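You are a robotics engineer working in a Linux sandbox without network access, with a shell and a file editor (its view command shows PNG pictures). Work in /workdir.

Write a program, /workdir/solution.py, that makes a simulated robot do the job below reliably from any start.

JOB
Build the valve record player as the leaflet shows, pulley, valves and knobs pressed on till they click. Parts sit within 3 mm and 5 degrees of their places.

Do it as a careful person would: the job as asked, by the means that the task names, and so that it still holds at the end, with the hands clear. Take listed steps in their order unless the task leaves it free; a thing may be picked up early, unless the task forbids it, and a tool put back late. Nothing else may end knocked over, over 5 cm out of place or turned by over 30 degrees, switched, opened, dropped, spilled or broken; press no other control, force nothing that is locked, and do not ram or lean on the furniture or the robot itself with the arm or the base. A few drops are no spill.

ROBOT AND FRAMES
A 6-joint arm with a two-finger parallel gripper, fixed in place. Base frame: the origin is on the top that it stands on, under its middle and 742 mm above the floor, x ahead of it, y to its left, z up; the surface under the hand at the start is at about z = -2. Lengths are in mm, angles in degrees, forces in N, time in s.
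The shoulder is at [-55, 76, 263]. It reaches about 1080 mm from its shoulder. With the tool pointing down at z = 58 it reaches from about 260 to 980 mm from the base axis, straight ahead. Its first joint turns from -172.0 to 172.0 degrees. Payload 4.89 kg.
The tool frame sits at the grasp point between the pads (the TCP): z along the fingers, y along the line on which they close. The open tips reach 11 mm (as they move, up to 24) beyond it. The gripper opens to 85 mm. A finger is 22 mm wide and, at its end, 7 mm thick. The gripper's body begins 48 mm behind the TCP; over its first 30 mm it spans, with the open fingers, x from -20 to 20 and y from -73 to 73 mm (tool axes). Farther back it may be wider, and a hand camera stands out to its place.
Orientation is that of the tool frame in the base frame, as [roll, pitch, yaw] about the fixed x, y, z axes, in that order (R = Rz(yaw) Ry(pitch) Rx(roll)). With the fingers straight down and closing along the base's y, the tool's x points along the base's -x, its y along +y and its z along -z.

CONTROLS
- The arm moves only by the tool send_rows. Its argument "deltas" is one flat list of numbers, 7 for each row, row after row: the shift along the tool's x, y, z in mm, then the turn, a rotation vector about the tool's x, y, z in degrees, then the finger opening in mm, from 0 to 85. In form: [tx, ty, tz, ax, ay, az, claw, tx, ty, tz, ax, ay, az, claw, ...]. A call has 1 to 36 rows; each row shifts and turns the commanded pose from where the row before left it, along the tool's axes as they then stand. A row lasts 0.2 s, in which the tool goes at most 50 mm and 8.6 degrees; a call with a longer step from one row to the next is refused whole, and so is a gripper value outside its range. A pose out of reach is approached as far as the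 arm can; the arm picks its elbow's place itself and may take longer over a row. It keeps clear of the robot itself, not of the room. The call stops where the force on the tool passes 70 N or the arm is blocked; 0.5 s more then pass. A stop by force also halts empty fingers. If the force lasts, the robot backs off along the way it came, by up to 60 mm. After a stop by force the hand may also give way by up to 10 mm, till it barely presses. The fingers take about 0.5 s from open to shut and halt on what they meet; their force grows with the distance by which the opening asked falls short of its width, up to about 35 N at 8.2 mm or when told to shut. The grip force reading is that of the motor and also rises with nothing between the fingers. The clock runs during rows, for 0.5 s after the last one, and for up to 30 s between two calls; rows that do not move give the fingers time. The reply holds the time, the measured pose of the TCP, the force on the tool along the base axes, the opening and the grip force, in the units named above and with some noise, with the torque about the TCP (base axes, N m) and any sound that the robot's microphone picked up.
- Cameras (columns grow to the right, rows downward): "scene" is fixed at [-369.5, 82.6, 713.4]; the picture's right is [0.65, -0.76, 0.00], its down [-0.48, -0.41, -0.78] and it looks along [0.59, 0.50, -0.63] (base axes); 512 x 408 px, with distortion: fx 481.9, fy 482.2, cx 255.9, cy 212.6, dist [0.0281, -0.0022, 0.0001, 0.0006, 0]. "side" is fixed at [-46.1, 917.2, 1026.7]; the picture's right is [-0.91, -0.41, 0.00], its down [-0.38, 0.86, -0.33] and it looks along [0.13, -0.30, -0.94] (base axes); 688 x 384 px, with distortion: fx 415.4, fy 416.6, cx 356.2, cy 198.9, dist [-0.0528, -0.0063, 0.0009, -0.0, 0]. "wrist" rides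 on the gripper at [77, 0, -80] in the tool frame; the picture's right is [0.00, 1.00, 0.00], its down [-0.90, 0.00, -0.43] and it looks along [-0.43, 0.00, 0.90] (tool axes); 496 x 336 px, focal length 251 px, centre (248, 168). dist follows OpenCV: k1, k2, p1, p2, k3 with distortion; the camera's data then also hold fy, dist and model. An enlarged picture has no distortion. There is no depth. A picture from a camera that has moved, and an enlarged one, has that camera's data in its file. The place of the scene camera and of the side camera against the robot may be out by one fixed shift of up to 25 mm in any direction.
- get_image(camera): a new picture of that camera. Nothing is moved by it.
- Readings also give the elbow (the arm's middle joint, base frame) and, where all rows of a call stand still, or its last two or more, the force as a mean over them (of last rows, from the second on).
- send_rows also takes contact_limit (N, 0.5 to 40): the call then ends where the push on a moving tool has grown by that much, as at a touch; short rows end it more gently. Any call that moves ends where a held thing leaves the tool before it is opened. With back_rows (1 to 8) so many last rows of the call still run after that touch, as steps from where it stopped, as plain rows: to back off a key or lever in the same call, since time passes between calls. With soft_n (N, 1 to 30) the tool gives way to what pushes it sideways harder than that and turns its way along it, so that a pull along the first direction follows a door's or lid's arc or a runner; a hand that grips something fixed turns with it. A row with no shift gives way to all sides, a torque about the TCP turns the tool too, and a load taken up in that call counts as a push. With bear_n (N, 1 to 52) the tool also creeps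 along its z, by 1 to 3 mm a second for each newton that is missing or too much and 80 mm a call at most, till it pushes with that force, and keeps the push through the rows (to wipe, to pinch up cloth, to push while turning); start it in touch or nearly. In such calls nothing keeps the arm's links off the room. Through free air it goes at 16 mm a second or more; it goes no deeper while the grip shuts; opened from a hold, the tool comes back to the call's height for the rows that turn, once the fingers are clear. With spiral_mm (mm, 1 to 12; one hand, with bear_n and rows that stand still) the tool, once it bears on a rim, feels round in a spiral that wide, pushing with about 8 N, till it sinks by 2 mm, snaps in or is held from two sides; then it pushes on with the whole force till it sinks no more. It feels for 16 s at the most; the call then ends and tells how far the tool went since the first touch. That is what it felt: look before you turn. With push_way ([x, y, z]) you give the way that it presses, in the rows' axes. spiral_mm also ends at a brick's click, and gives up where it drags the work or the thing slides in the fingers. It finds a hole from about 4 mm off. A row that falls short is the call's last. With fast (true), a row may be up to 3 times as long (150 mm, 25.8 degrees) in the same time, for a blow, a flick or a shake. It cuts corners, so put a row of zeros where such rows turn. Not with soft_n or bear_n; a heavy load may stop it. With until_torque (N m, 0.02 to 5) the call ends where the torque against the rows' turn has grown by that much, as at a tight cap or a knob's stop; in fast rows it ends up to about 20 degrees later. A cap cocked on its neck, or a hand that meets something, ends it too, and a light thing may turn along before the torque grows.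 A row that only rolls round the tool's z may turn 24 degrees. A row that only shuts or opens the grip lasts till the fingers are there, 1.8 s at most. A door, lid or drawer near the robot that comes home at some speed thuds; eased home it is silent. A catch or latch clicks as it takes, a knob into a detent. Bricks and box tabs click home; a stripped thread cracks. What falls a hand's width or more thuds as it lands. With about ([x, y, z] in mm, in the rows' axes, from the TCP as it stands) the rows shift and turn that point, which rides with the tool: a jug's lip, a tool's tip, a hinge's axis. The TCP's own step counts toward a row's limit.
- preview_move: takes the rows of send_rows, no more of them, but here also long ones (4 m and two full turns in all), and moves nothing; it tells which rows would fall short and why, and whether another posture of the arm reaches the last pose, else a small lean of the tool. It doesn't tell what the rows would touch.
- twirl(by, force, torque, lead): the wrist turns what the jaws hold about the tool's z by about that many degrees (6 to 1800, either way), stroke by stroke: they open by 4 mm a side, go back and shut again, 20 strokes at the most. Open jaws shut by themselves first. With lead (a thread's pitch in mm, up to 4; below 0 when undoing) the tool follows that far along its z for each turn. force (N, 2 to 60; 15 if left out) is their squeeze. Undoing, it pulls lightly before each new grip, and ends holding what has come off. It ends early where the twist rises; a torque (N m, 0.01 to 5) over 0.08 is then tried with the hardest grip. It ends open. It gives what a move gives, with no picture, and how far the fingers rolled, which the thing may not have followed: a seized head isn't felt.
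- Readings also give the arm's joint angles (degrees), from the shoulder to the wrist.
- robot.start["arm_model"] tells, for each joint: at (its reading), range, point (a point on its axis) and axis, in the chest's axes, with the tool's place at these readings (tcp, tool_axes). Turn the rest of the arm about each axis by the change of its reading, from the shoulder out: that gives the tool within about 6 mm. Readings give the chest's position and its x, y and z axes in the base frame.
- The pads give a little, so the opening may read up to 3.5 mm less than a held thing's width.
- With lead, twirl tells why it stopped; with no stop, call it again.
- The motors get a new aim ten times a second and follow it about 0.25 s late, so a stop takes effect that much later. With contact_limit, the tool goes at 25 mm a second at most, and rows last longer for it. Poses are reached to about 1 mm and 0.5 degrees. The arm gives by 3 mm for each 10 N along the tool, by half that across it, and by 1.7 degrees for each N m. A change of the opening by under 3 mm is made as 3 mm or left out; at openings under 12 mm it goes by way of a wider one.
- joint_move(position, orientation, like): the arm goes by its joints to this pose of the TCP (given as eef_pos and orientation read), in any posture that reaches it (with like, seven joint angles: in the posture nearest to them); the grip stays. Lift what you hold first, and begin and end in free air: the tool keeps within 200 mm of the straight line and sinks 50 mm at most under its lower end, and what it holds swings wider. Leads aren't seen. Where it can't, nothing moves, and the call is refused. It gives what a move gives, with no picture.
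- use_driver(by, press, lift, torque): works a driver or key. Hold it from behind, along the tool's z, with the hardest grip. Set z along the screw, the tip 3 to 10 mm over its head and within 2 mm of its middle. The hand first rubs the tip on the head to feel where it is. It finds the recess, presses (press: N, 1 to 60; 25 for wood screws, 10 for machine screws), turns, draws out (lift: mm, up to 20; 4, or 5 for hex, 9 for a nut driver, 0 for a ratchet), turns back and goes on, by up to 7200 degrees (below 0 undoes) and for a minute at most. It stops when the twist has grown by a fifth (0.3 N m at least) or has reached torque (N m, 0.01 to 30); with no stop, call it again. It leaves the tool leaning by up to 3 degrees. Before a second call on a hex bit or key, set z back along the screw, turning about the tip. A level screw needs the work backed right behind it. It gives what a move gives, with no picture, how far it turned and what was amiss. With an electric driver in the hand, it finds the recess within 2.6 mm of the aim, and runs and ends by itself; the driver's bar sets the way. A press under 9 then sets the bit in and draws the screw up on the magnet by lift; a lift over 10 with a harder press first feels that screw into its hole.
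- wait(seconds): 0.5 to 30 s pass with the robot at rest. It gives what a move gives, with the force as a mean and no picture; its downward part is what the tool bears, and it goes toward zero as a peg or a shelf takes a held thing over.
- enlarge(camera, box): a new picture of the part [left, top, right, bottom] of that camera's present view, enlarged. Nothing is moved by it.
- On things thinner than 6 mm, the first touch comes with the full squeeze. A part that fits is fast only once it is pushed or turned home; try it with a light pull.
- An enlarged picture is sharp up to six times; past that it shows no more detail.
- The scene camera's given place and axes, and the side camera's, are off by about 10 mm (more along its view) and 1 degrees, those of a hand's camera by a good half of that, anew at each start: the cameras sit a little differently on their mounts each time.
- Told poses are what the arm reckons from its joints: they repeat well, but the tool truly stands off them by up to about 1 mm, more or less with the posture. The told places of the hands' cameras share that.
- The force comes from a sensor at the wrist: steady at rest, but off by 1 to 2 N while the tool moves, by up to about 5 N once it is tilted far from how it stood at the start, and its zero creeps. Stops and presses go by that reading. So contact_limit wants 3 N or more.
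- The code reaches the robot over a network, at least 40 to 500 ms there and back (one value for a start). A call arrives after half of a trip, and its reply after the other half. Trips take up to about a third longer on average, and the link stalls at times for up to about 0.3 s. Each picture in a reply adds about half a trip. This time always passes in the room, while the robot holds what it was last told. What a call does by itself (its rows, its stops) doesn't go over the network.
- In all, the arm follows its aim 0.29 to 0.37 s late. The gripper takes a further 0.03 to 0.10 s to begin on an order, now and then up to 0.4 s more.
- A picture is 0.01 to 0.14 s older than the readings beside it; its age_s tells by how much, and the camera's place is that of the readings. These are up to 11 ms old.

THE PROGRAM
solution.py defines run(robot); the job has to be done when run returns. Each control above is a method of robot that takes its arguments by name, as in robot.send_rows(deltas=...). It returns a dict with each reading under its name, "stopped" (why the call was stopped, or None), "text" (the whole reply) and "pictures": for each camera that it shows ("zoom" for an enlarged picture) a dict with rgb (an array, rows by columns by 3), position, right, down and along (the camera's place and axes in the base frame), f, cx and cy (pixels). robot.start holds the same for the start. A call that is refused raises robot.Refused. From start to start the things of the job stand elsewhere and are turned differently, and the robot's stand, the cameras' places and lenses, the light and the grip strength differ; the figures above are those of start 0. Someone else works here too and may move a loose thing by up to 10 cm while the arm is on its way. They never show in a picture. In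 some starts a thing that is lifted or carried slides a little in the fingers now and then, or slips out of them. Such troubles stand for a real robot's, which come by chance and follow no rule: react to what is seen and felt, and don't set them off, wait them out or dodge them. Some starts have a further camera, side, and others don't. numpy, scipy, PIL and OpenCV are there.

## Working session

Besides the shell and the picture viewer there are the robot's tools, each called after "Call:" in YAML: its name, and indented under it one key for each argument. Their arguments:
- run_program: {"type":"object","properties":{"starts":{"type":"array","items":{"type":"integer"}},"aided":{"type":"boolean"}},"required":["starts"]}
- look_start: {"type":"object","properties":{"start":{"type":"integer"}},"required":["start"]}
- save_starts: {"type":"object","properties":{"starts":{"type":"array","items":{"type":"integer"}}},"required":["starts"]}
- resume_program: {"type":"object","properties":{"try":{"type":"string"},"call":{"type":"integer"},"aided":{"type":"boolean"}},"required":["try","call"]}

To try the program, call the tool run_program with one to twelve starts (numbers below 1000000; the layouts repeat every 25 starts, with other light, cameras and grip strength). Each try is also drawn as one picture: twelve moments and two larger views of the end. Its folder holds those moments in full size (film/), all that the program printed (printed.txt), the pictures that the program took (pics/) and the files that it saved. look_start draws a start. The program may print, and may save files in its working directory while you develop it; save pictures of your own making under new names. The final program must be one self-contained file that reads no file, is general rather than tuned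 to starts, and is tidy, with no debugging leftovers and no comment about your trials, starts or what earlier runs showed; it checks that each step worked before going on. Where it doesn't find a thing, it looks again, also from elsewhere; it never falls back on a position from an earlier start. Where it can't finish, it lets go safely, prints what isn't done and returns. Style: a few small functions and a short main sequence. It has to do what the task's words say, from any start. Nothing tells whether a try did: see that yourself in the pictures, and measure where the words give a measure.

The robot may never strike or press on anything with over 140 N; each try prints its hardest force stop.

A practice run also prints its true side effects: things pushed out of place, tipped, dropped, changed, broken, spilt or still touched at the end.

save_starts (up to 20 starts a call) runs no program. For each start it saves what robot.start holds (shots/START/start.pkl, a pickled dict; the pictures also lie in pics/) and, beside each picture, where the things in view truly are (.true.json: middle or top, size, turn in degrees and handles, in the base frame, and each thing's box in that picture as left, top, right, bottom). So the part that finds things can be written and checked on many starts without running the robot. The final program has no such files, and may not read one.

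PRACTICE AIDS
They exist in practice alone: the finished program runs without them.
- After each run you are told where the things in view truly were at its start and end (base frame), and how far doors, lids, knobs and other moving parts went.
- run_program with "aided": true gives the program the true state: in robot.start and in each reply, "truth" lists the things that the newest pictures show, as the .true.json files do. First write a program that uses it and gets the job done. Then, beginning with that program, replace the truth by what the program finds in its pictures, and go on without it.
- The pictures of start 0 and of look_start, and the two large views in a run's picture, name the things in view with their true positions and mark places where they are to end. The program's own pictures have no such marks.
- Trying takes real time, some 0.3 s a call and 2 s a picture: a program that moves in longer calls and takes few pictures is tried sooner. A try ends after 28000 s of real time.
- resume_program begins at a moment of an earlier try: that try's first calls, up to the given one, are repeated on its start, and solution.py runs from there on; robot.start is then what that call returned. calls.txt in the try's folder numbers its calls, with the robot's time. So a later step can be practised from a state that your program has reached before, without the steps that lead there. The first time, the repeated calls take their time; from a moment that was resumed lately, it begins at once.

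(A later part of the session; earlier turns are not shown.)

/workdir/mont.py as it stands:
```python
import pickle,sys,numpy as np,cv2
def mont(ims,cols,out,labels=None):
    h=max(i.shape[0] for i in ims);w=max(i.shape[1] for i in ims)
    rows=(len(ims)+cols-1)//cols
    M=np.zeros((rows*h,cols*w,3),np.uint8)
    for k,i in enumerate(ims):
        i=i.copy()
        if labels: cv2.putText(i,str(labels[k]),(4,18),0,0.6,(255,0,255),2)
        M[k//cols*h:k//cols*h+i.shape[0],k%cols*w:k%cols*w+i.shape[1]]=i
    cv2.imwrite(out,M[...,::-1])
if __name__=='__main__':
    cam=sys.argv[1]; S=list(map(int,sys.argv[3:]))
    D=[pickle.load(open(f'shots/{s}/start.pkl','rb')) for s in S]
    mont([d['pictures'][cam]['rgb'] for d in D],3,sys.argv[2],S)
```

Call:
run_program:
  starts: [313,314,315,316,317,318,319,320,321,322,323,324]

```text
start 313: the program ran to its end; ended at 1349 s after 1107 calls; force stops 0; side effects: none; picture: runs/045_start313/film.png
truly, at the start (base frame, mm): main bearing middle [404.0, 296.0, 10.0], turned -150.0 degrees; spindle hub middle [482.0, 254.0, 43.0], turned -37.0 degrees; drive motor middle [361.0, 170.0, 60.0], turned -138.0 degrees; vinyl single middle [937.0, 377.0, 48.0], turned -138.0 degrees; idler wheel middle [456.0, 162.0, 41.0], turned -138.0 degrees; arm pillar middle [598.0, 6.0, 49.0], turned -138.0 degrees; platter middle [810.0, 516.0, 34.0], turned -138.0 degrees; record weight middle [407.0, 22.0, 45.0], turned -138.0 degrees; tone arm middle [575.0, 351.0, 29.0], turned -48.0 degrees; arm rest middle [550.0, -37.0, 50.0], turned -138.0 degrees; counterweight middle [502.0, -81.0, 42.0], turned -138.0 degrees; motor pulley middle [313.0, 126.0, 41.0], turned -138.0 degrees; radio valve middle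 [551.0, 58.0, 58.0], turned -138.0 degrees; radio valve middle [503.0, 14.0, 58.0], turned -138.0 degrees; radio valve middle [455.0, -29.0, 58.0], turned -138.0 degrees; control knob middle [504.0, 110.0, 43.0], turned -138.0 degrees
truly, at the end (base frame, mm): main bearing middle [718.0, 253.0, 40.0], turned 177.0 degrees; spindle hub middle [718.0, 253.0, 65.0], turned -35.0 degrees; drive motor middle [842.0, 249.0, 48.0], turned -107.0 degrees; vinyl single middle [717.0, 253.0, 77.0], turned -129.0 degrees; idler wheel middle [819.0, 240.0, 67.0], turned -81.0 degrees; arm pillar middle [674.0, 122.0, 61.0], turned -78.0 degrees; platter middle [718.0, 253.0, 74.0], turned -138.0 degrees; record weight middle [717.0, 253.0, 88.0], turned -138.0 degrees; tone arm middle [633.0, 165.0, 87.0], turned -137.0 degrees; arm rest middle [609.0, 192.0, 61.0], turned -138.0 degrees; counterweight middle [695.0, 98.0, 90.0], turned -138.0 degrees; motor pulley middle [842.0, 249.0, 67.0], turned -124.0 degrees; radio valve middle [656.0, 64.0, 80.0], turned -138.0 degrees; radio valve middle [628.0, 95.0, 80.0], turned -153.0 degrees; radio valve middle [599.0, 126.0, 80.0], turned -138.0 degrees; control knob middle [569.0, 158.0, 58.0], turned -137.0 degrees
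Setback with the platter: the hand was stopped, or lost what it held.
The record player is built.

start 314: the program ran to its end; ended at 849 s after 788 calls; force stops 0; side effects: none; picture: runs/045_start314/film.png
truly, at the start (base frame, mm): main bearing middle [23.0, 387.0, 13.0], turned -177.0 degrees; spindle hub middle [156.0, 307.0, 45.0], turned -86.0 degrees; drive motor middle [82.0, 367.0, 60.0], turned -86.0 degrees; vinyl single middle [277.0, 947.0, 48.0], turned -86.0 degrees; idler wheel middle [147.0, 437.0, 41.0], turned -86.0 degrees; arm pillar middle [357.0, 451.0, 49.0], turned -86.0 degrees; platter middle [90.0, 934.0, 34.0], turned -86.0 degrees; record weight middle [226.0, 312.0, 45.0], turned -86.0 degrees; tone arm middle [73.0, 648.0, 29.0], turned 4.0 degrees; arm rest middle [361.0, 386.0, 50.0], turned -86.0 degrees; counterweight middle [366.0, 322.0, 42.0], turned -86.0 degrees; motor pulley middle [86.0, 303.0, 41.0], turned -86.0 degrees; radio valve middle [287.0, 447.0, 58.0], turned -86.0 degrees; radio valve middle [291.0, 382.0, 58.0], turned -86.0 degrees; radio valve middle [296.0, 317.0, 58.0], turned -86.0 degrees; control knob middle [217.0, 442.0, 43.0], turned -86.0 degrees
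truly, at the end (base frame, mm): spindle hub middle [238.0, 700.0, 65.0], turned -86.0 degrees; drive motor middle [318.0, 793.0, 48.0], turned -56.0 degrees; vinyl single middle [238.0, 700.0, 77.0], turned -80.0 degrees; idler wheel middle [311.0, 770.0, 67.0], turned -41.0 degrees; arm pillar middle [313.0, 582.0, 61.0], turned -19.0 degrees; platter middle [238.0, 700.0, 74.0], turned -161.0 degrees; record weight middle [238.0, 700.0, 88.0], turned -86.0 degrees; tone arm middle [254.0, 577.0, 87.0], turned -86.0 degrees; arm rest middle [218.0, 576.0, 61.0], turned -86.0 degrees; counterweight middle [345.0, 585.0, 90.0], turned -86.0 degrees; motor pulley middle [318.0, 793.0, 67.0], turned -56.0 degrees; radio valve middle [348.0, 532.0, 80.0], turned -86.0 degrees; radio valve middle [306.0, 530.0, 80.0], turned -86.0 degrees; radio valve middle [264.0, 527.0, 80.0], turned -86.0 degrees; control knob middle [220.0, 524.0, 58.0], turned -88.0 degrees; control knob middle [177.0, 521.0, 58.0], turned -86.0 degrees
The record player is built.

start 315: the program ran to its end; ended at 1016 s after 1230 calls; force stops 0; side effects: none; picture: runs/045_start315/film.png
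truly, at the start (base frame, mm): main bearing middle [97.0, 443.0, 22.0], turned -67.0 degrees; spindle hub middle [22.0, 420.0, 34.0], turned 9.0 degrees; drive motor middle [72.0, 310.0, 60.0], turned -94.0 degrees; vinyl single middle [349.0, 856.0, 48.0], turned -94.0 degrees; idler wheel middle [147.0, 370.0, 41.0], turned -94.0 degrees; arm pillar middle [356.0, 354.0, 49.0], turned -94.0 degrees; platter middle [161.0, 870.0, 34.0], turned -94.0 degrees; record weight middle [206.0, 235.0, 45.0], turned -94.0 degrees; tone arm middle [103.0, 589.0, 29.0], turned -4.0 degrees; arm rest middle [351.0, 289.0, 50.0], turned -94.0 degrees; counterweight middle [346.0, 224.0, 42.0], turned -94.0 degrees; motor pulley middle [67.0, 246.0, 41.0], turned -94.0 degrees; radio valve middle [286.0, 359.0, 58.0], turned -94.0 degrees; radio valve middle [281.0, 294.0, 58.0], turned -94.0 degrees; radio valve middle [276.0, 229.0, 58.0], turned -94.0 degrees; control knob middle [216.0, 364.0, 43.0], turned -94.0 degrees
truly, at the end (base frame, mm): main bearing middle [274.0, 616.0, 40.0], turned -72.0 degrees; spindle hub middle [274.0, 616.0, 65.0], turned 4.0 degrees; drive motor middle [367.0, 698.0, 48.0], turned -64.0 degrees; vinyl single middle [274.0, 616.0, 77.0], turned -91.0 degrees; idler wheel middle [357.0, 675.0, 67.0], turned -50.0 degrees; arm pillar middle [331.0, 489.0, 61.0], turned -34.0 degrees; platter middle [274.0, 616.0, 74.0], turned -94.0 degrees; record weight middle [273.0, 615.0, 88.0], turned -94.0 degrees; tone arm middle [271.0, 493.0, 87.0], turned -94.0 degrees; arm rest middle [237.0, 497.0, 61.0], turned -94.0 degrees; counterweight middle [363.0, 487.0, 90.0], turned -94.0 degrees; motor pulley middle [367.0, 698.0, 67.0], turned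 -49.0 degrees; radio valve middle [359.0, 435.0, 80.0], turned -94.0 degrees; radio valve middle [317.0, 438.0, 80.0], turned -95.0 degrees; radio valve middle [275.0, 441.0, 80.0], turned -94.0 degrees; control knob middle [231.0, 445.0, 58.0], turned -95.0 degrees
The record player is built.

start 316: the program ran to its end; ended at 1095 s after 962 calls; force stops 0; side effects: none; picture: runs/045_start316/film.png
truly, at the start (base frame, mm): main bearing middle [49.0, 512.0, 13.0], turned 27.0 degrees; spindle hub middle [20.0, 443.0, 23.0], turned 32.0 degrees; drive motor middle [87.0, 360.0, 60.0], turned -97.0 degrees; vinyl single middle [386.0, 893.0, 48.0], turned -97.0 degrees; idler wheel middle [165.0, 416.0, 41.0], turned -97.0 degrees; arm pillar middle [373.0, 391.0, 49.0], turned -97.0 degrees; platter middle [200.0, 916.0, 34.0], turned -97.0 degrees; record weight middle [219.0, 279.0, 45.0], turned -97.0 degrees; tone arm middle [130.0, 637.0, 29.0], turned -7.0 degrees; arm rest middle [365.0, 327.0, 50.0], turned -97.0 degrees; counterweight middle [358.0, 262.0, 42.0], turned -97.0 degrees; motor pulley middle [80.0, 295.0, 41.0], turned -97.0 degrees; radio valve middle [304.0, 400.0, 58.0], turned -97.0 degrees; radio valve middle [296.0, 335.0, 58.0], turned -97.0 degrees; radio valve middle [288.0, 271.0, 58.0], turned -97.0 degrees; control knob middle [234.0, 408.0, 43.0], turned -97.0 degrees
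truly, at the end (base frame, mm): main bearing middle [303.0, 657.0, 40.0], turned 20.0 degrees; spindle hub middle [303.0, 657.0, 65.0], turned 22.0 degrees; drive motor middle [398.0, 735.0, 48.0], turned -67.0 degrees; vinyl single middle [303.0, 657.0, 77.0], turned -94.0 degrees; idler wheel middle [387.0, 713.0, 67.0], turned -52.0 degrees; arm pillar middle [355.0, 528.0, 61.0], turned -37.0 degrees; platter middle [303.0, 657.0, 74.0], turned -142.0 degrees; record weight middle [303.0, 657.0, 88.0], turned -97.0 degrees; tone arm middle [295.0, 535.0, 87.0], turned -97.0 degrees; arm rest middle [260.0, 539.0, 61.0], turned -97.0 degrees; counterweight middle [386.0, 524.0, 90.0], turned -97.0 degrees; motor pulley middle [398.0, 735.0, 67.0], turned -67.0 degrees; radio valve middle [379.0, 473.0, 80.0], turned -97.0 degrees; radio valve middle [337.0, 478.0, 80.0], turned -97.0 degrees; radio valve middle [296.0, 483.0, 80.0], turned -97.0 degrees; control knob middle [252.0, 488.0, 58.0], turned -97.0 degrees
The record player is built.

start 317: the program ran to its end; ended at 1164 s after 806 calls; force stops 0; side effects: none; picture: runs/045_start317/film.png
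truly, at the start (base frame, mm): main bearing middle [16.0, 380.0, 13.0], turned 133.0 degrees; spindle hub middle [155.0, 309.0, 45.0], turned -83.0 degrees; drive motor middle [78.0, 366.0, 60.0], turned -83.0 degrees; vinyl single middle [244.0, 954.0, 48.0], turned -83.0 degrees; idler wheel middle [140.0, 438.0, 41.0], turned -83.0 degrees; arm pillar middle [399.0, 539.0, 11.0], turned -170.0 degrees; platter middle [57.0, 932.0, 34.0], turned -83.0 degrees; record weight middle [225.0, 318.0, 45.0], turned -83.0 degrees; tone arm middle [55.0, 645.0, 29.0], turned 7.0 degrees; arm rest middle [356.0, 399.0, 50.0], turned -83.0 degrees; counterweight middle [364.0, 334.0, 42.0], turned -83.0 degrees; motor pulley middle [86.0, 301.0, 41.0], turned -83.0 degrees; radio valve middle [279.0, 455.0, 58.0], turned -83.0 degrees; radio valve middle [286.0, 390.0, 58.0], turned -83.0 degrees; radio valve middle [294.0, 326.0, 58.0], turned -83.0 degrees; control knob middle [209.0, 447.0, 43.0], turned -83.0 degrees
truly, at the end (base frame, mm): main bearing middle [217.0, 705.0, 40.0], turned 124.0 degrees; spindle hub middle [217.0, 705.0, 65.0], turned -84.0 degrees; drive motor middle [292.0, 803.0, 48.0], turned -53.0 degrees; vinyl single middle [217.0, 704.0, 77.0], turned -77.0 degrees; idler wheel middle [287.0, 779.0, 67.0], turned -38.0 degrees; arm pillar middle [299.0, 591.0, 61.0], turned -12.0 degrees; platter middle [217.0, 705.0, 74.0], turned -158.0 degrees; record weight middle [217.0, 704.0, 88.0], turned -83.0 degrees; tone arm middle [239.0, 584.0, 87.0], turned -83.0 degrees; arm rest middle [204.0, 580.0, 61.0], turned -83.0 degrees; counterweight middle [330.0, 595.0, 90.0], turned -83.0 degrees; motor pulley middle [292.0, 803.0, 67.0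], turned -53.0 degrees; radio valve middle [335.0, 544.0, 80.0], turned -83.0 degrees; radio valve middle [293.0, 539.0, 80.0], turned -83.0 degrees; radio valve middle [252.0, 534.0, 80.0], turned -83.0 degrees; control knob middle [208.0, 528.0, 58.0], turned -83.0 degrees
The record player is built.

start 318: the program ran to its end; ended at 1088 s after 925 calls; force stops 0; side effects: none; picture: runs/045_start318/film.png
truly, at the start (base frame, mm): main bearing middle [23.0, 512.0, 13.0], turned -140.0 degrees; spindle hub middle [103.0, 486.0, 43.0], turned -103.0 degrees; drive motor middle [83.0, 349.0, 60.0], turned -91.0 degrees; vinyl single middle [327.0, 909.0, 48.0], turned -91.0 degrees; idler wheel middle [154.0, 412.0, 41.0], turned -91.0 degrees; arm pillar middle [364.0, 409.0, 49.0], turned -91.0 degrees; platter middle [139.0, 913.0, 34.0], turned -91.0 degrees; record weight middle [222.0, 281.0, 45.0], turned -91.0 degrees; tone arm middle [98.0, 628.0, 29.0], turned -1.0 degrees; arm rest middle [363.0, 344.0, 50.0], turned -91.0 degrees; counterweight middle [362.0, 279.0, 42.0], turned -91.0 degrees; motor pulley middle [82.0, 284.0, 41.0], turned -91.0 degrees; radio valve middle [294.0, 410.0, 58.0], turned -91.0 degrees; radio valve middle [293.0, 345.0, 58.0], turned -91.0 degrees; radio valve middle [292.0, 280.0, 58.0], turned -91.0 degrees; control knob middle [224.0, 411.0, 43.0], turned -91.0 degrees
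truly, at the end (base frame, mm): main bearing middle [267.0, 666.0, 40.0], turned -140.0 degrees; spindle hub middle [267.0, 666.0, 65.0], turned -149.0 degrees; drive motor middle [355.0, 753.0, 48.0], turned -61.0 degrees; vinyl single middle [267.0, 665.0, 77.0], turned -85.0 degrees; idler wheel middle [346.0, 730.0, 67.0], turned -46.0 degrees; arm pillar middle [332.0, 542.0, 61.0], turned -31.0 degrees; platter middle [267.0, 665.0, 74.0], turned -103.0 degrees; record weight middle [266.0, 665.0, 88.0], turned -91.0 degrees; tone arm middle [272.0, 543.0, 87.0], turned -91.0 degrees; arm rest middle [237.0, 544.0, 61.0], turned -91.0 degrees; counterweight middle [364.0, 542.0, 90.0], turned -91.0 degrees; motor pulley middle [355.0, 753.0, 67.0], turned -47.0 degrees; radio valve middle [362.0, 490.0, 80.0], turned -91.0 degrees; radio valve middle [320.0, 491.0, 80.0], turned -91.0 degrees; radio valve middle [278.0, 492.0, 80.0], turned -91.0 degrees; control knob middle [234.0, 492.0, 58.0], turned -91.0 degrees
Setback with the spindle hub: the hand was stopped, or lost what it held.
The record player is built.

start 319: the program ran to its end; ended at 910 s after 769 calls; force stops 0; side effects: none; picture: runs/045_start319/film.png
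truly, at the start (base frame, mm): main bearing middle [383.0, 261.0, 10.0], turned 35.0 degrees; spindle hub middle [357.0, 62.0, 45.0], turned -139.0 degrees; drive motor middle [360.0, 157.0, 60.0], turned -139.0 degrees; vinyl single middle [941.0, 350.0, 48.0], turned -139.0 degrees; idler wheel middle [455.0, 147.0, 41.0], turned -139.0 degrees; arm pillar middle [592.0, -12.0, 49.0], turned -139.0 degrees; platter middle [818.0, 492.0, 34.0], turned -139.0 degrees; record weight middle [403.0, 9.0, 45.0], turned -139.0 degrees; tone arm middle [578.0, 333.0, 29.0], turned -49.0 degrees; arm rest middle [543.0, -55.0, 50.0], turned -139.0 degrees; counterweight middle [494.0, -97.0, 42.0], turned -139.0 degrees; motor pulley middle [311.0, 115.0, 41.0], turned -139.0 degrees; radio valve middle [547.0, 41.0, 58.0], turned -139.0 degrees; radio valve middle [498.0, -2.0, 58.0], turned -139.0 degrees; radio valve middle [448.0, -44.0, 58.0], turned -139.0 degrees; control knob middle [501.0, 94.0, 43.0], turned -139.0 degrees
truly, at the end (base frame, mm): main bearing middle [719.0, 233.0, 40.0], turned 26.0 degrees; spindle hub middle [719.0, 233.0, 65.0], turned -139.0 degrees; drive motor middle [842.0, 225.0, 48.0], turned -109.0 degrees; vinyl single middle [719.0, 232.0, 77.0], turned -130.0 degrees; idler wheel middle [819.0, 216.0, 67.0], turned -94.0 degrees; arm pillar middle [670.0, 102.0, 61.0], turned 176.0 degrees; platter middle [719.0, 232.0, 74.0], turned -139.0 degrees; record weight middle [718.0, 232.0, 88.0], turned -139.0 degrees; tone arm middle [631.0, 147.0, 87.0], turned -139.0 degrees; arm rest middle [608.0, 174.0, 61.0], turned -139.0 degrees; counterweight middle [691.0, 79.0, 90.0], turned -139.0 degrees; motor pulley middle [842.0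, 225.0, 67.0], turned -109.0 degrees; radio valve middle [651.0, 44.0, 80.0], turned -139.0 degrees; radio valve middle [624.0, 76.0, 80.0], turned -139.0 degrees; radio valve middle [596.0, 108.0, 80.0], turned -139.0 degrees; control knob middle [568.0, 141.0, 58.0], turned -139.0 degrees
The record player is built.

start 320: the program ran to its end; ended at 1412 s after 1117 calls; force stops 0; side effects: none; picture: runs/045_start320/film.png
truly, at the start (base frame, mm): main bearing middle [326.0, 431.0, 13.0], turned 115.0 degrees; spindle hub middle [232.0, 311.0, 34.0], turned 26.0 degrees; drive motor middle [280.0, 253.0, 60.0], turned -133.0 degrees; vinyl single middle [837.0, 505.0, 48.0], turned -133.0 degrees; idler wheel middle [375.0, 253.0, 41.0], turned -133.0 degrees; arm pillar middle [583.0, 110.0, 41.0], turned -137.0 degrees; platter middle [700.0, 634.0, 34.0], turned -133.0 degrees; record weight middle [338.0, 110.0, 45.0], turned -133.0 degrees; tone arm middle [479.0, 451.0, 29.0], turned -43.0 degrees; arm rest middle [484.0, 62.0, 50.0], turned -133.0 degrees; counterweight middle [440.0, 14.0, 42.0], turned -133.0 degrees; motor pulley middle [235.0, 206.0, 41.0], turned -133.0 degrees; radio valve middle [478.0, 157.0, 58.0], turned -133.0 degrees; radio valve middle [433.0, 109.0, 58.0], turned -133.0 degrees; radio valve middle [389.0, 62.0, 58.0], turned -133.0 degrees; control knob middle [426.0, 205.0, 43.0], turned -133.0 degrees
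truly, at the end (base frame, mm): main bearing middle [629.0, 365.0, 40.0], turned 118.0 degrees; spindle hub middle [629.0, 366.0, 65.0], turned 28.0 degrees; drive motor middle [752.0, 371.0, 48.0], turned -103.0 degrees; vinyl single middle [973.0, 481.0, 6.0], turned -132.0 degrees; idler wheel middle [730.0, 360.0, 67.0], turned -88.0 degrees; arm pillar middle [594.0, 230.0, 61.0], turned -63.0 degrees; platter middle [628.0, 366.0, 74.0], turned -133.0 degrees; record weight middle [338.0, 110.0, 45.0], turned -133.0 degrees; tone arm middle [549.0, 270.0, 87.0], turned -131.0 degrees; arm rest middle [524.0, 294.0, 62.0], turned -134.0 degrees; counterweight middle [618.0, 210.0, 90.0], turned -133.0 degrees; motor pulley middle [752.0, 371.0, 67.0], turned -133.0 degrees; radio valve middle [582.0, 171.0, 80.0], turned -133.0 degrees; radio valve middle [551.0, 199.0, 80.0], turned -133.0 degrees; radio valve middle [521.0, 228.0, 80.0], turned -133.0 degrees; control knob middle [488.0, 258.0, 58.0], turned -133.0 degrees
Setback with the record: the hand was stopped, or lost what it held.
Stopped: the record is not to be found. Not done: record, record weight.

start 321: the program ran to its end; ended at 1802 s after 1158 calls; force stops 0; side effects: none; picture: runs/045_start321/film.png
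truly, at the start (base frame, mm): main bearing middle [-14.0, 545.0, 13.0], turned -86.0 degrees; spindle hub middle [95.0, 530.0, 32.0], turned 107.0 degrees; drive motor middle [71.0, 387.0, 60.0], turned -84.0 degrees; vinyl single middle [242.0, 974.0, 48.0], turned -84.0 degrees; idler wheel middle [133.0, 460.0, 41.0], turned -84.0 degrees; arm pillar middle [394.0, 579.0, 11.0], turned 6.0 degrees; platter middle [55.0, 954.0, 34.0], turned -84.0 degrees; record weight middle [217.0, 338.0, 45.0], turned -84.0 degrees; tone arm middle [50.0, 667.0, 29.0], turned 6.0 degrees; arm rest middle [349.0, 418.0, 50.0], turned -84.0 degrees; counterweight middle [356.0, 353.0, 42.0], turned -84.0 degrees; motor pulley middle [78.0, 323.0, 41.0], turned -84.0 degrees; radio valve middle [272.0, 475.0, 58.0], turned -84.0 degrees; radio valve middle [279.0, 410.0, 58.0], turned -84.0 degrees; radio valve middle [286.0, 346.0, 58.0], turned -84.0 degrees; control knob middle [203.0, 467.0, 43.0], turned -84.0 degrees
truly, at the end (base frame, mm): main bearing middle [213.0, 725.0, 40.0], turned -97.0 degrees; spindle hub middle [213.0, 725.0, 65.0], turned 15.0 degrees; drive motor middle [289.0, 822.0, 48.0], turned -54.0 degrees; vinyl single middle [214.0, 725.0, 77.0], turned -73.0 degrees; idler wheel middle [283.0, 798.0, 67.0], turned -50.0 degrees; arm pillar middle [293.0, 611.0, 61.0], turned 2.0 degrees; platter middle [213.0, 725.0, 74.0], turned -159.0 degrees; record weight middle [213.0, 724.0, 88.0], turned -128.0 degrees; tone arm middle [233.0, 604.0, 87.0], turned -83.0 degrees; arm rest middle [198.0, 601.0, 61.0], turned -84.0 degrees; counterweight middle [324.0, 615.0, 90.0], turned -84.0 degrees; motor pulley middle [289.0, 822.0, 67.0], turned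 -54.0 degrees; radio valve middle [330.0, 563.0, 80.0], turned -84.0 degrees; radio valve middle [288.0, 558.0, 80.0], turned -83.0 degrees; radio valve middle [246.0, 554.0, 80.0], turned -83.0 degrees; control knob middle [202.0, 549.0, 58.0], turned -84.0 degrees
Setback with the control knob: the control knob has been moved.
Setback with the arm pillar: the hand was stopped, or lost what it held.
Setback with the record weight: the hand was stopped, or lost what it held.
The record player is built.

start 322: the program ran to its end; ended at 1037 s after 986 calls; force stops 0; side effects: none; picture: runs/045_start322/film.png
truly, at the start (base frame, mm): main bearing middle [91.0, 462.0, 22.0], turned -105.0 degrees; spindle hub middle [171.0, 276.0, 45.0], turned -94.0 degrees; drive motor middle [105.0, 345.0, 60.0], turned -94.0 degrees; vinyl single middle [373.0, 895.0, 48.0], turned -94.0 degrees; idler wheel middle [179.0, 406.0, 41.0], turned -94.0 degrees; arm pillar middle [388.0, 393.0, 49.0], turned -94.0 degrees; platter middle [185.0, 906.0, 34.0], turned -94.0 degrees; record weight middle [241.0, 272.0, 45.0], turned -94.0 degrees; tone arm middle [132.0, 624.0, 29.0], turned -4.0 degrees; arm rest middle [384.0, 328.0, 50.0], turned -94.0 degrees; counterweight middle [380.0, 263.0, 42.0], turned -94.0 degrees; motor pulley middle [101.0, 280.0, 41.0], turned -94.0 degrees; radio valve middle [318.0, 397.0, 58.0], turned -94.0 degrees; radio valve middle [314.0, 332.0, 58.0], turned -94.0 degrees; radio valve middle [310.0, 268.0, 58.0], turned -94.0 degrees; control knob middle [248.0, 402.0, 43.0], turned -94.0 degrees
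truly, at the end (base frame, mm): main bearing middle [303.0, 654.0, 40.0], turned -169.0 degrees; spindle hub middle [302.0, 654.0, 65.0], turned -123.0 degrees; drive motor middle [394.0, 737.0, 48.0], turned -68.0 degrees; vinyl single middle [303.0, 654.0, 77.0], turned -88.0 degrees; idler wheel middle [384.0, 714.0, 67.0], turned -48.0 degrees; arm pillar middle [362.0, 528.0, 61.0], turned -34.0 degrees; platter middle [303.0, 654.0, 74.0], turned -108.0 degrees; record weight middle [302.0, 653.0, 88.0], turned -95.0 degrees; tone arm middle [302.0, 531.0, 87.0], turned -93.0 degrees; arm rest middle [267.0, 533.0, 61.0], turned -94.0 degrees; counterweight middle [394.0, 527.0, 90.0], turned -93.0 degrees; motor pulley middle [394.0, 737.0, 67.0], turned -78.0 degrees; radio valve middle [390.0, 474.0, 80.0], turned -93.0 degrees; radio valve middle [348.0, 477.0, 80.0], turned -93.0 degrees; radio valve middle [306.0, 479.0, 80.0], turned -93.0 degrees; control knob middle [262.0, 482.0, 58.0], turned -93.0 degrees
Setback with the record weight: the hand was stopped, or lost what it held.
The record player is built.

start 323: the program ran to its end; ended at 1032 s after 754 calls; force stops 0; side effects: none; picture: runs/045_start323/film.png
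truly, at the start (base frame, mm): main bearing middle [378.0, 221.0, 13.0], turned -91.0 degrees; spindle hub middle [373.0, 46.0, 45.0], turned -139.0 degrees; drive motor middle [376.0, 141.0, 60.0], turned -139.0 degrees; vinyl single middle [956.0, 336.0, 48.0], turned -139.0 degrees; idler wheel middle [471.0, 131.0, 41.0], turned -139.0 degrees; arm pillar middle [609.0, -27.0, 49.0], turned -139.0 degrees; platter middle [833.0, 478.0, 34.0], turned -139.0 degrees; record weight middle [419.0, -7.0, 45.0], turned -139.0 degrees; tone arm middle [594.0, 318.0, 29.0], turned -49.0 degrees; arm rest middle [560.0, -70.0, 50.0], turned -139.0 degrees; counterweight middle [511.0, -113.0, 42.0], turned -139.0 degrees; motor pulley middle [327.0, 98.0, 41.0], turned -139.0 degrees; radio valve middle [563.0, 25.0, 58.0], turned -139.0 degrees; radio valve middle [514.0, -17.0, 58.0], turned -139.0 degrees; radio valve middle [465.0, -60.0, 58.0], turned -139.0 degrees; control knob middle [517.0, 78.0, 43.0], turned -139.0 degrees
truly, at the end (base frame, mm): main bearing middle [735.0, 217.0, 40.0], turned -95.0 degrees; spindle hub middle [735.0, 217.0, 65.0], turned -139.0 degrees; drive motor middle [858.0, 210.0, 48.0], turned -109.0 degrees; vinyl single middle [735.0, 217.0, 77.0], turned -130.0 degrees; idler wheel middle [835.0, 201.0, 67.0], turned -94.0 degrees; arm pillar middle [687.0, 86.0, 61.0], turned -79.0 degrees; platter middle [735.0, 217.0, 74.0], turned -139.0 degrees; record weight middle [734.0, 218.0, 88.0], turned -139.0 degrees; tone arm middle [647.0, 131.0, 87.0], turned -139.0 degrees; arm rest middle [625.0, 158.0, 61.0], turned -139.0 degrees; counterweight middle [707.0, 62.0, 90.0], turned -139.0 degrees; motor pulley middle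 [858.0, 210.0, 67.0], turned -109.0 degrees; radio valve middle [668.0, 29.0, 80.0], turned -139.0 degrees; radio valve middle [641.0, 61.0, 80.0], turned -139.0 degrees; radio valve middle [613.0, 92.0, 80.0], turned -139.0 degrees; control knob middle [584.0, 125.0, 58.0], turned -139.0 degrees
The record player is built.

start 324: the program ran to its end; ended at 916 s after 990 calls; force stops 0; side effects: none; picture: runs/045_start324/film.png
truly, at the start (base frame, mm): main bearing middle [144.0, 519.0, 22.0], turned 179.0 degrees; spindle hub middle [173.0, 295.0, 45.0], turned -91.0 degrees; drive motor middle [104.0, 361.0, 60.0], turned -91.0 degrees; vinyl single middle [346.0, 923.0, 48.0], turned -91.0 degrees; idler wheel middle [175.0, 425.0, 41.0], turned -91.0 degrees; arm pillar middle [385.0, 422.0, 49.0], turned -91.0 degrees; platter middle [158.0, 925.0, 34.0], turned -91.0 degrees; record weight middle [243.0, 294.0, 45.0], turned -91.0 degrees; tone arm middle [118.0, 641.0, 29.0], turned -1.0 degrees; arm rest middle [384.0, 357.0, 50.0], turned -91.0 degrees; counterweight middle [383.0, 292.0, 42.0], turned -91.0 degrees; motor pulley middle [103.0, 296.0, 41.0], turned -91.0 degrees; radio valve middle [315.0, 423.0, 58.0], turned -91.0 degrees; radio valve middle [314.0, 358.0, 58.0], turned -91.0 degrees; radio valve middle [313.0, 293.0, 58.0], turned -91.0 degrees; control knob middle [245.0, 424.0, 43.0], turned -91.0 degrees
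truly, at the end (base frame, mm): main bearing middle [286.0, 679.0, 40.0], turned 177.0 degrees; spindle hub middle [286.0, 679.0, 65.0], turned -91.0 degrees; drive motor middle [374.0, 766.0, 48.0], turned -60.0 degrees; vinyl single middle [286.0, 679.0, 77.0], turned -85.0 degrees; idler wheel middle [365.0, 743.0, 67.0], turned -46.0 degrees; arm pillar middle [352.0, 555.0, 61.0], turned -32.0 degrees; platter middle [286.0, 679.0, 74.0], turned -151.0 degrees; record weight middle [286.0, 678.0, 88.0], turned -91.0 degrees; tone arm middle [292.0, 555.0, 87.0], turned -90.0 degrees; arm rest middle [256.0, 557.0, 61.0], turned -91.0 degrees; counterweight middle [384.0, 555.0, 90.0], turned -91.0 degrees; motor pulley middle [374.0, 766.0, 67.0], turned -60.0 degrees; radio valve middle [382.0, 503.0, 80.0], turned -90.0 degrees; radio valve middle [340.0, 504.0, 80.0], turned -91.0 degrees; radio valve middle [298.0, 505.0, 80.0], turned -91.0 degrees; control knob middle [254.0, 505.0, 58.0], turned -91.0 degrees
The record player is built.
```

```bash
cd /workdir && ls && wc -l src/*.py && cat mk.sh && cmp solution.py old/final_045.py && cat runs/045_start320/printed.txt | tail -40 && ls runs/045_start320/pics | wc -l && cat src/g_search.py
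```

```text
__pycache__
aimstat.py
dev.py
dg.sh
ed.py
ends.py
exa.py
exp
ih.py
lg.py
mk.sh
mont.py
mp.py
mq.py
off.py
old
ov.py
pics
recal.py
res.py
runs
sh.py
shots
solution.py
src
start0
t.out
t.py
t1.out
t2.out
tex.py
tr.py
tune.py
v
vl.sh
zs.py
  193 src/a_geom.py
   32 src/a_zdebug.py
  102 src/b_kit.py
  136 src/c_vision.py
   31 src/d_kitfind.py
  177 src/e_hand.py
  158 src/f_bench.py
  184 src/g_search.py
  154 src/h_plan.py
  174 src/i_steps.py
  133 src/j_record.py
  115 src/z_main.py
 1589 total
cat $(ls src/*.py | grep -v zdebug) | grep -v '# DBG$' > solution.py
python3 -c "import solution" && wc -l solution.py && grep -n -E "DBG|say\(|show\(|keep\(|_STATE|truth|open\(" solution.py; awk 'length>124' solution.py
Setback with the record: the hand was stopped, or lost what it held.
Stopped: the record is not to be found. Not done: record, record weight.
240


# ---------------------------------------------------------------- finding parts

SURE = 0.42                             # the share of a part's edges that has to be seen
STANDING = (3, 3, 0.1, 0.1, 0.1, 3)     # the play of a part that rests in a known way
LOOSE = (4, 4, 4, 10, 10, 10)


def ground_under(bench, point, radius):
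    """The heights of the surfaces within radius of a point."""
    near = carry(inv(bench.kit), point) + np.r_[circle(radius, 0)[0], [0 * Z]]
    tops = [np.where(box.gap(near * [1, 1, 0] + box.high * Z) <= 0, box.high[2], -99) for box in GROUND + [PLINTH]]
    if bench.is_seated(PLATTER):
        tops.append(np.where(norm(near[:, :2], axis=1) < 85, RECORD.seat[2, 3], -99))
    return np.unique(np.max(tops, 0)) + bench.kit[2, 3]


def laid(part, attitude, point, level):
    """The part in that attitude, with its middle over the point, resting on the level."""
    return shift(*(point - carry(attitude, part.middle))[:2], level - carry(attitude, part.points)[:, 2].min()) @ attitude


def attitudes(part, pitch):
    """For each tilt, the ways for a part to lie, so close together that its ends lie about pitch apart."""
    yaws, tilts = np.arange(0, 360, min(np.degrees(pitch / part.size), 20)), (0, 25, 48, 68, 86, 125, 180)
    if part is TONE_ARM:
        tilts = 0, 90, -90, 180
    elif part.size > 50:
        yaws, tilts = range(0, 360, 20), (0, 7, 16, 27, 38, 50)
    return [[turn(yaw * Z) @ turn(lean * X) for yaw in (yaws if lean % 180 or part.period >= 180 else [0])]
            for lean in tilts if lean <= 90 or not part.reversible]


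def strange_edges(bench, part, view):
    """The view's edge field without what the known things and the fingers account for."""
    known = np.zeros(view.rgb.shape[:2], np.uint8)
    bodies = bench.bodies(without=part) + posed(FITTINGS, bench.plinth) + posed(SLOTS, bench.kit)
    for pixel in view.outline(bodies)[1]:
        cv2.circle(known, np.int32(pixel.round()), 3, 1, -1)
    for solid, pose in view.screens + bodies:
        if solid in LEAFLETS or norm(solid.high - solid.low) < 110:
            points = carry(pose @ inv(solid.at), skin(solid))
            points = points[carry(inv(view.pose), points)[:, 2] > 20]
            if len(points):
                hull = np.int32(cv2.convexHull(np.float32(view.pixels(points))))
                cv2.polylines(cv2.fillConvexPoly(known, hull, 1), [hull], True, 1, 5)
    field = view.edge_field(1.1)
    return field * (norm(field, axis=2) ** 2 * (known == 0))[..., None]


def leads(bench, part, view):
    """Points where an overview shows something like the part, with their scores."""
    field, found = strange_edges(bench, part, view), []
    span = max(part.size, 15) * view.scale(view.on_level(view.centre, 30))
    sums = cv2.GaussianBlur(np.dstack([field, norm(field, axis=2)]), (0, 0), span / 2.5) * span
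    energy = sums[..., 2] - norm(sums[..., :2], axis=2)  # straight edges cancel out
    for _ in range(8):
        _, peak, _, pixel = cv2.minMaxLoc(energy)
        if peak < 0.5:
            break
        cv2.circle(energy, pixel, int(1.4 * span), 0, -1)
        level = ground_under(bench, view.on_level(np.array(pixel), 35), 1).max()
        point = view.on_level(np.array(pixel), level + min(part.size, 30) / 1.5)
        offsets = grid(*[np.arange(-18, 19, 1.5) * max(part.size / 50, 1)] * 2, 0).reshape(-1, 3)
        scores = np.array([agreement(posed(part.solids, laid(part, attitude, point, level)), view, field, offsets)
                           for group in attitudes(part, 10) for attitude in group]).max(0)
        found.append((scores.max(), point + offsets[scores.argmax()]))
    return [(score, point) for score, point in found if score > 0.13 and view.shows(view.pixels(point), 0.4 * span)]


def turned(part, pose, vector):
    """The pose, turned about the part's middle and axes."""
    return pose @ shift(part.middle) @ turn(vector) @ shift(-part.middle)


def credibility(part, pose, others):
    """1 if the part lies on the other bodies with its middle over what bears it; less if it floats or is in them."""
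    points, middle = carry(pose, part.points), carry(pose, part.middle)
    gap = gaps(others, points)
    feet = points[gap < 3] - middle
    if gaps(others, middle) < -4.5:  # what has been seen is another part
        return 0
    if -4 < gap.min() < 3 and (feet @ circle(1, 0)[0].T).max(0).min() > -4:
        return 1
    return 0.75 if gap.min() > -8 else 0.5


def fit_loosely(part, guess, views, others):
    steps = np.array([0, -1, 1]) * min(180 / part.size, 6.5)
    guesses = [turned(part, guess, vector) for vector in product(steps, steps, steps if part.period >= 180 else [0])]
    pose, share = match(part.solids, guesses, views, 7, LOOSE, others, heights=(0, -2, 2, -4), tries=2)
    if tilt(pose) > 90 and part.reversible:
        pose = turned(part, pose, 180 * X)
    return turned(part, pose, swing(Z, pose[2, :3])) if tilt(pose) < 3 else pose, share


def best_fit(part, groups, views, radius, heights, homes, others):
    """The best fit from any group of guesses. Near its homes a part may stand in a hole."""
    fits = []
    for group in groups:
        for guess in ranked(part.solids, group, views, radius, max(radius / 20, 1.3), heights)[:2]:
            pose, share = fit_loosely(part, guess, views, others)
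            at_home = any(norm(place(pose - home)[:2]) < 6 for home in homes)
            fits.append((pose, share if at_home else share * credibility(part, pose, others)))
    return max(fits, key=lambda fit: fit[1])


def examine(bench, part, point):
    """Looks at a point from two sides; returns the part's likeliest pose there and its share of edges."""
    views = [bench.look(point, part.size + 22, side, slant, 200 + part.size) for side, slant in ((0, 8), (80, 25))]
    levels, others = ground_under(bench, point, 15), bench.bodies(without=part)
    homes = [pose for pose in (bench.kit @ part.home, bench.seat(part))
             if norm((carry(pose, part.middle) - point)[:2]) < 30]
    groups = [[laid(part, attitude, point, levels[0]) for attitude in group] for group in attitudes(part, 6)]
    groups += [[raised(pose, height) for height in np.arange(0, part.depth + 3, 8)] for pose in homes]
    heights = np.arange(0, np.ptp(levels) + 10, 4)
    pose, share = best_fit(part, groups, views, max(0.4 * part.size, 26), heights, homes, others)
    for axis in (Y, X, Z, Y, X) if part.period >= 180 else (Y, X, Y):
        if 0.2 < share < 0.72:  # it may lean on something
            groups = [[turned(part, pose, a * axis) for a in angles] for angles in (range(-36, 37, 3), range(45, 316, 9))]
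            fit = best_fit(part, groups, views, 13, range(-12, 13, 3), homes, others)
            pose, share = fit if fit[1] > share else (pose, share)
    floating = min(carry(pose, part.points)[:, 2].min() - np.r_[levels, [home[2, 3] for home in homes]], key=abs)
    if -4 < floating < 2:
        pose = refine(part.solids, raised(pose, -floating), views[:1], STANDING, others)[0]
    say("examined", carry(inv(bench.kit) @ pose, part.middle), tilt(pose), floating, share, "true", true_off(part, pose, bench.kit))  # DBG
    for view in views: show("examine " + part.name, view, part.solids, pose, share)  # DBG
    return pose, share


OVERVIEWS = [(250, -190), (250, 50), (0, -190), (0, 50), (-230, -150), (-230, 50), (250, -380), (0, -380)]


def likely_points(bench, part, last):
    """Points where a part may lie: where it was last seen, then what overviews show, the nearest first."""
    yield last
    near = np.clip(carry(inv(bench.kit), last)[:2], (-230, -380), (280, 60))
    for side, spot in product((0, 90), [near] + sorted(OVERVIEWS, key=lambda spot: norm(spot - near))):
        view = bench.look(carry(bench.kit, (*spot, 10)), 140, side, 5, 380)
        found = sorted(leads(bench, part, view), key=lambda lead: -lead[0])
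        show("overview " + part.name, view, None, None, 0); say("leads", [(round(float(s), 2), carry(inv(bench.kit), p).round()) for s, p in found])  # DBG
        yield from (point for _, point in found[:3])


def search(bench, part, last_pose):
    """Finds a part. A poor likeness is trusted only when other places have shown no better one."""
    tried, fits = [], []
    for point in likely_points(bench, part, carry(last_pose, part.middle)):
        if all(norm(point - other) > 10 for other in tried):
            tried.append(point)
            with suppress(Trouble):
                fits.append(examine(bench, part, point))
                middle = carry(fits[-1][0], part.middle)
                if fits[-1][1] > SURE and norm((middle - point)[:2]) > 15:
                    fits.append(examine(bench, part, middle))
                pose, share = max(fits, key=lambda fit: fit[1])
                if share > max(0.64 - 0.015 * len(fits), SURE):
                    bench.poses[part] = pose
                    return
    raise Trouble(f"the {part.name} is not to be found")


def confirm(bench, part, view, radius=5):
    """Corrects a part's pose from a view; tells whether the part is about where it was thought to be."""
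    pose, share = match(part.solids, [bench.poses[part]], [view], radius, STANDING, bench.bodies(without=part))
    show(part.name, view, part.solids, pose, share); say("   off", carry(inv(bench.kit), place(pose)), place(inv(bench.kit) @ pose) - place(inv(bench.kit) @ bench.poses[part]), "true", true_off(part, pose, bench.kit))  # DBG
    if share > SURE:
        bench.poses[part] = pose
    return share > SURE


def take_stock(bench):
    """Sees which parts are where they were packed, and finds the others."""
    bench.poses = {part: bench.kit @ part.home for part in PARTS}
    missing = []
    for spot in (320, -142, 45), (320, -2, 45), (320, 102, 45):
        view = bench.look(carry(bench.kit, spot), 85, 0, 12, 300)
        near = [part for part in PARTS if (np.abs(place(part.home) - spot) < (70, 40, 99)).all()]
        missing += [part for part in near if not confirm(bench, part, view)]
    for part in missing:
        del bench.poses[part]
    for part in sorted(missing, key=lambda part: -part.size):
        search(bench, part, bench.kit @ part.home)
```

```bash
cd /workdir && python3 ends.py 045 && cat zs.py && cat ends.py && ls runs/045_start320 runs/045_start320/film
```

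```text
import glob,cv2,sys
from mont import mont
run=sys.argv[1]; a,b=int(sys.argv[2]),int(sys.argv[3])
fs=sorted(glob.glob(f'runs/{run}/pics/*_zoom.png'),key=lambda f:int(f.split('/')[-1].split('_')[0]))
K=float(sys.argv[4]) if sys.argv[4:] else .4
fs=fs[a:b]
mont([cv2.resize(cv2.imread(f)[...,::-1],None,fx=K,fy=K,interpolation=cv2.INTER_AREA) for f in fs],int(3.3/K),'v/a.png',[f.split('/')[-1].split('_')[0] for f in fs])
import sys,glob
from PIL import Image, ImageDraw
fs=sorted(glob.glob(f'runs/{sys.argv[1]}_*/film.png')); o=Image.new('RGB',(4*360,3*280))
for i,f in enumerate(fs):
    im=Image.open(f).crop((860,620,1220,900)); ImageDraw.Draw(im).text((3,3),f.split('/')[1],fill=(255,255,255)); o.paste(im,(i%4*360,i//4*280))
o.save('v/a.png')
runs/045_start320:
calls.txt
film
film.png
pics
printed.txt
solution.py

runs/045_start320/film:
00_0s.png
01_43s.png
02_71s.png
03_164s.png
04_288s.png
05_358s.png
06_492s.png
07_605s.png
08_828s.png
09_1133s.png
10_1258s.png
11_1412s.png
```

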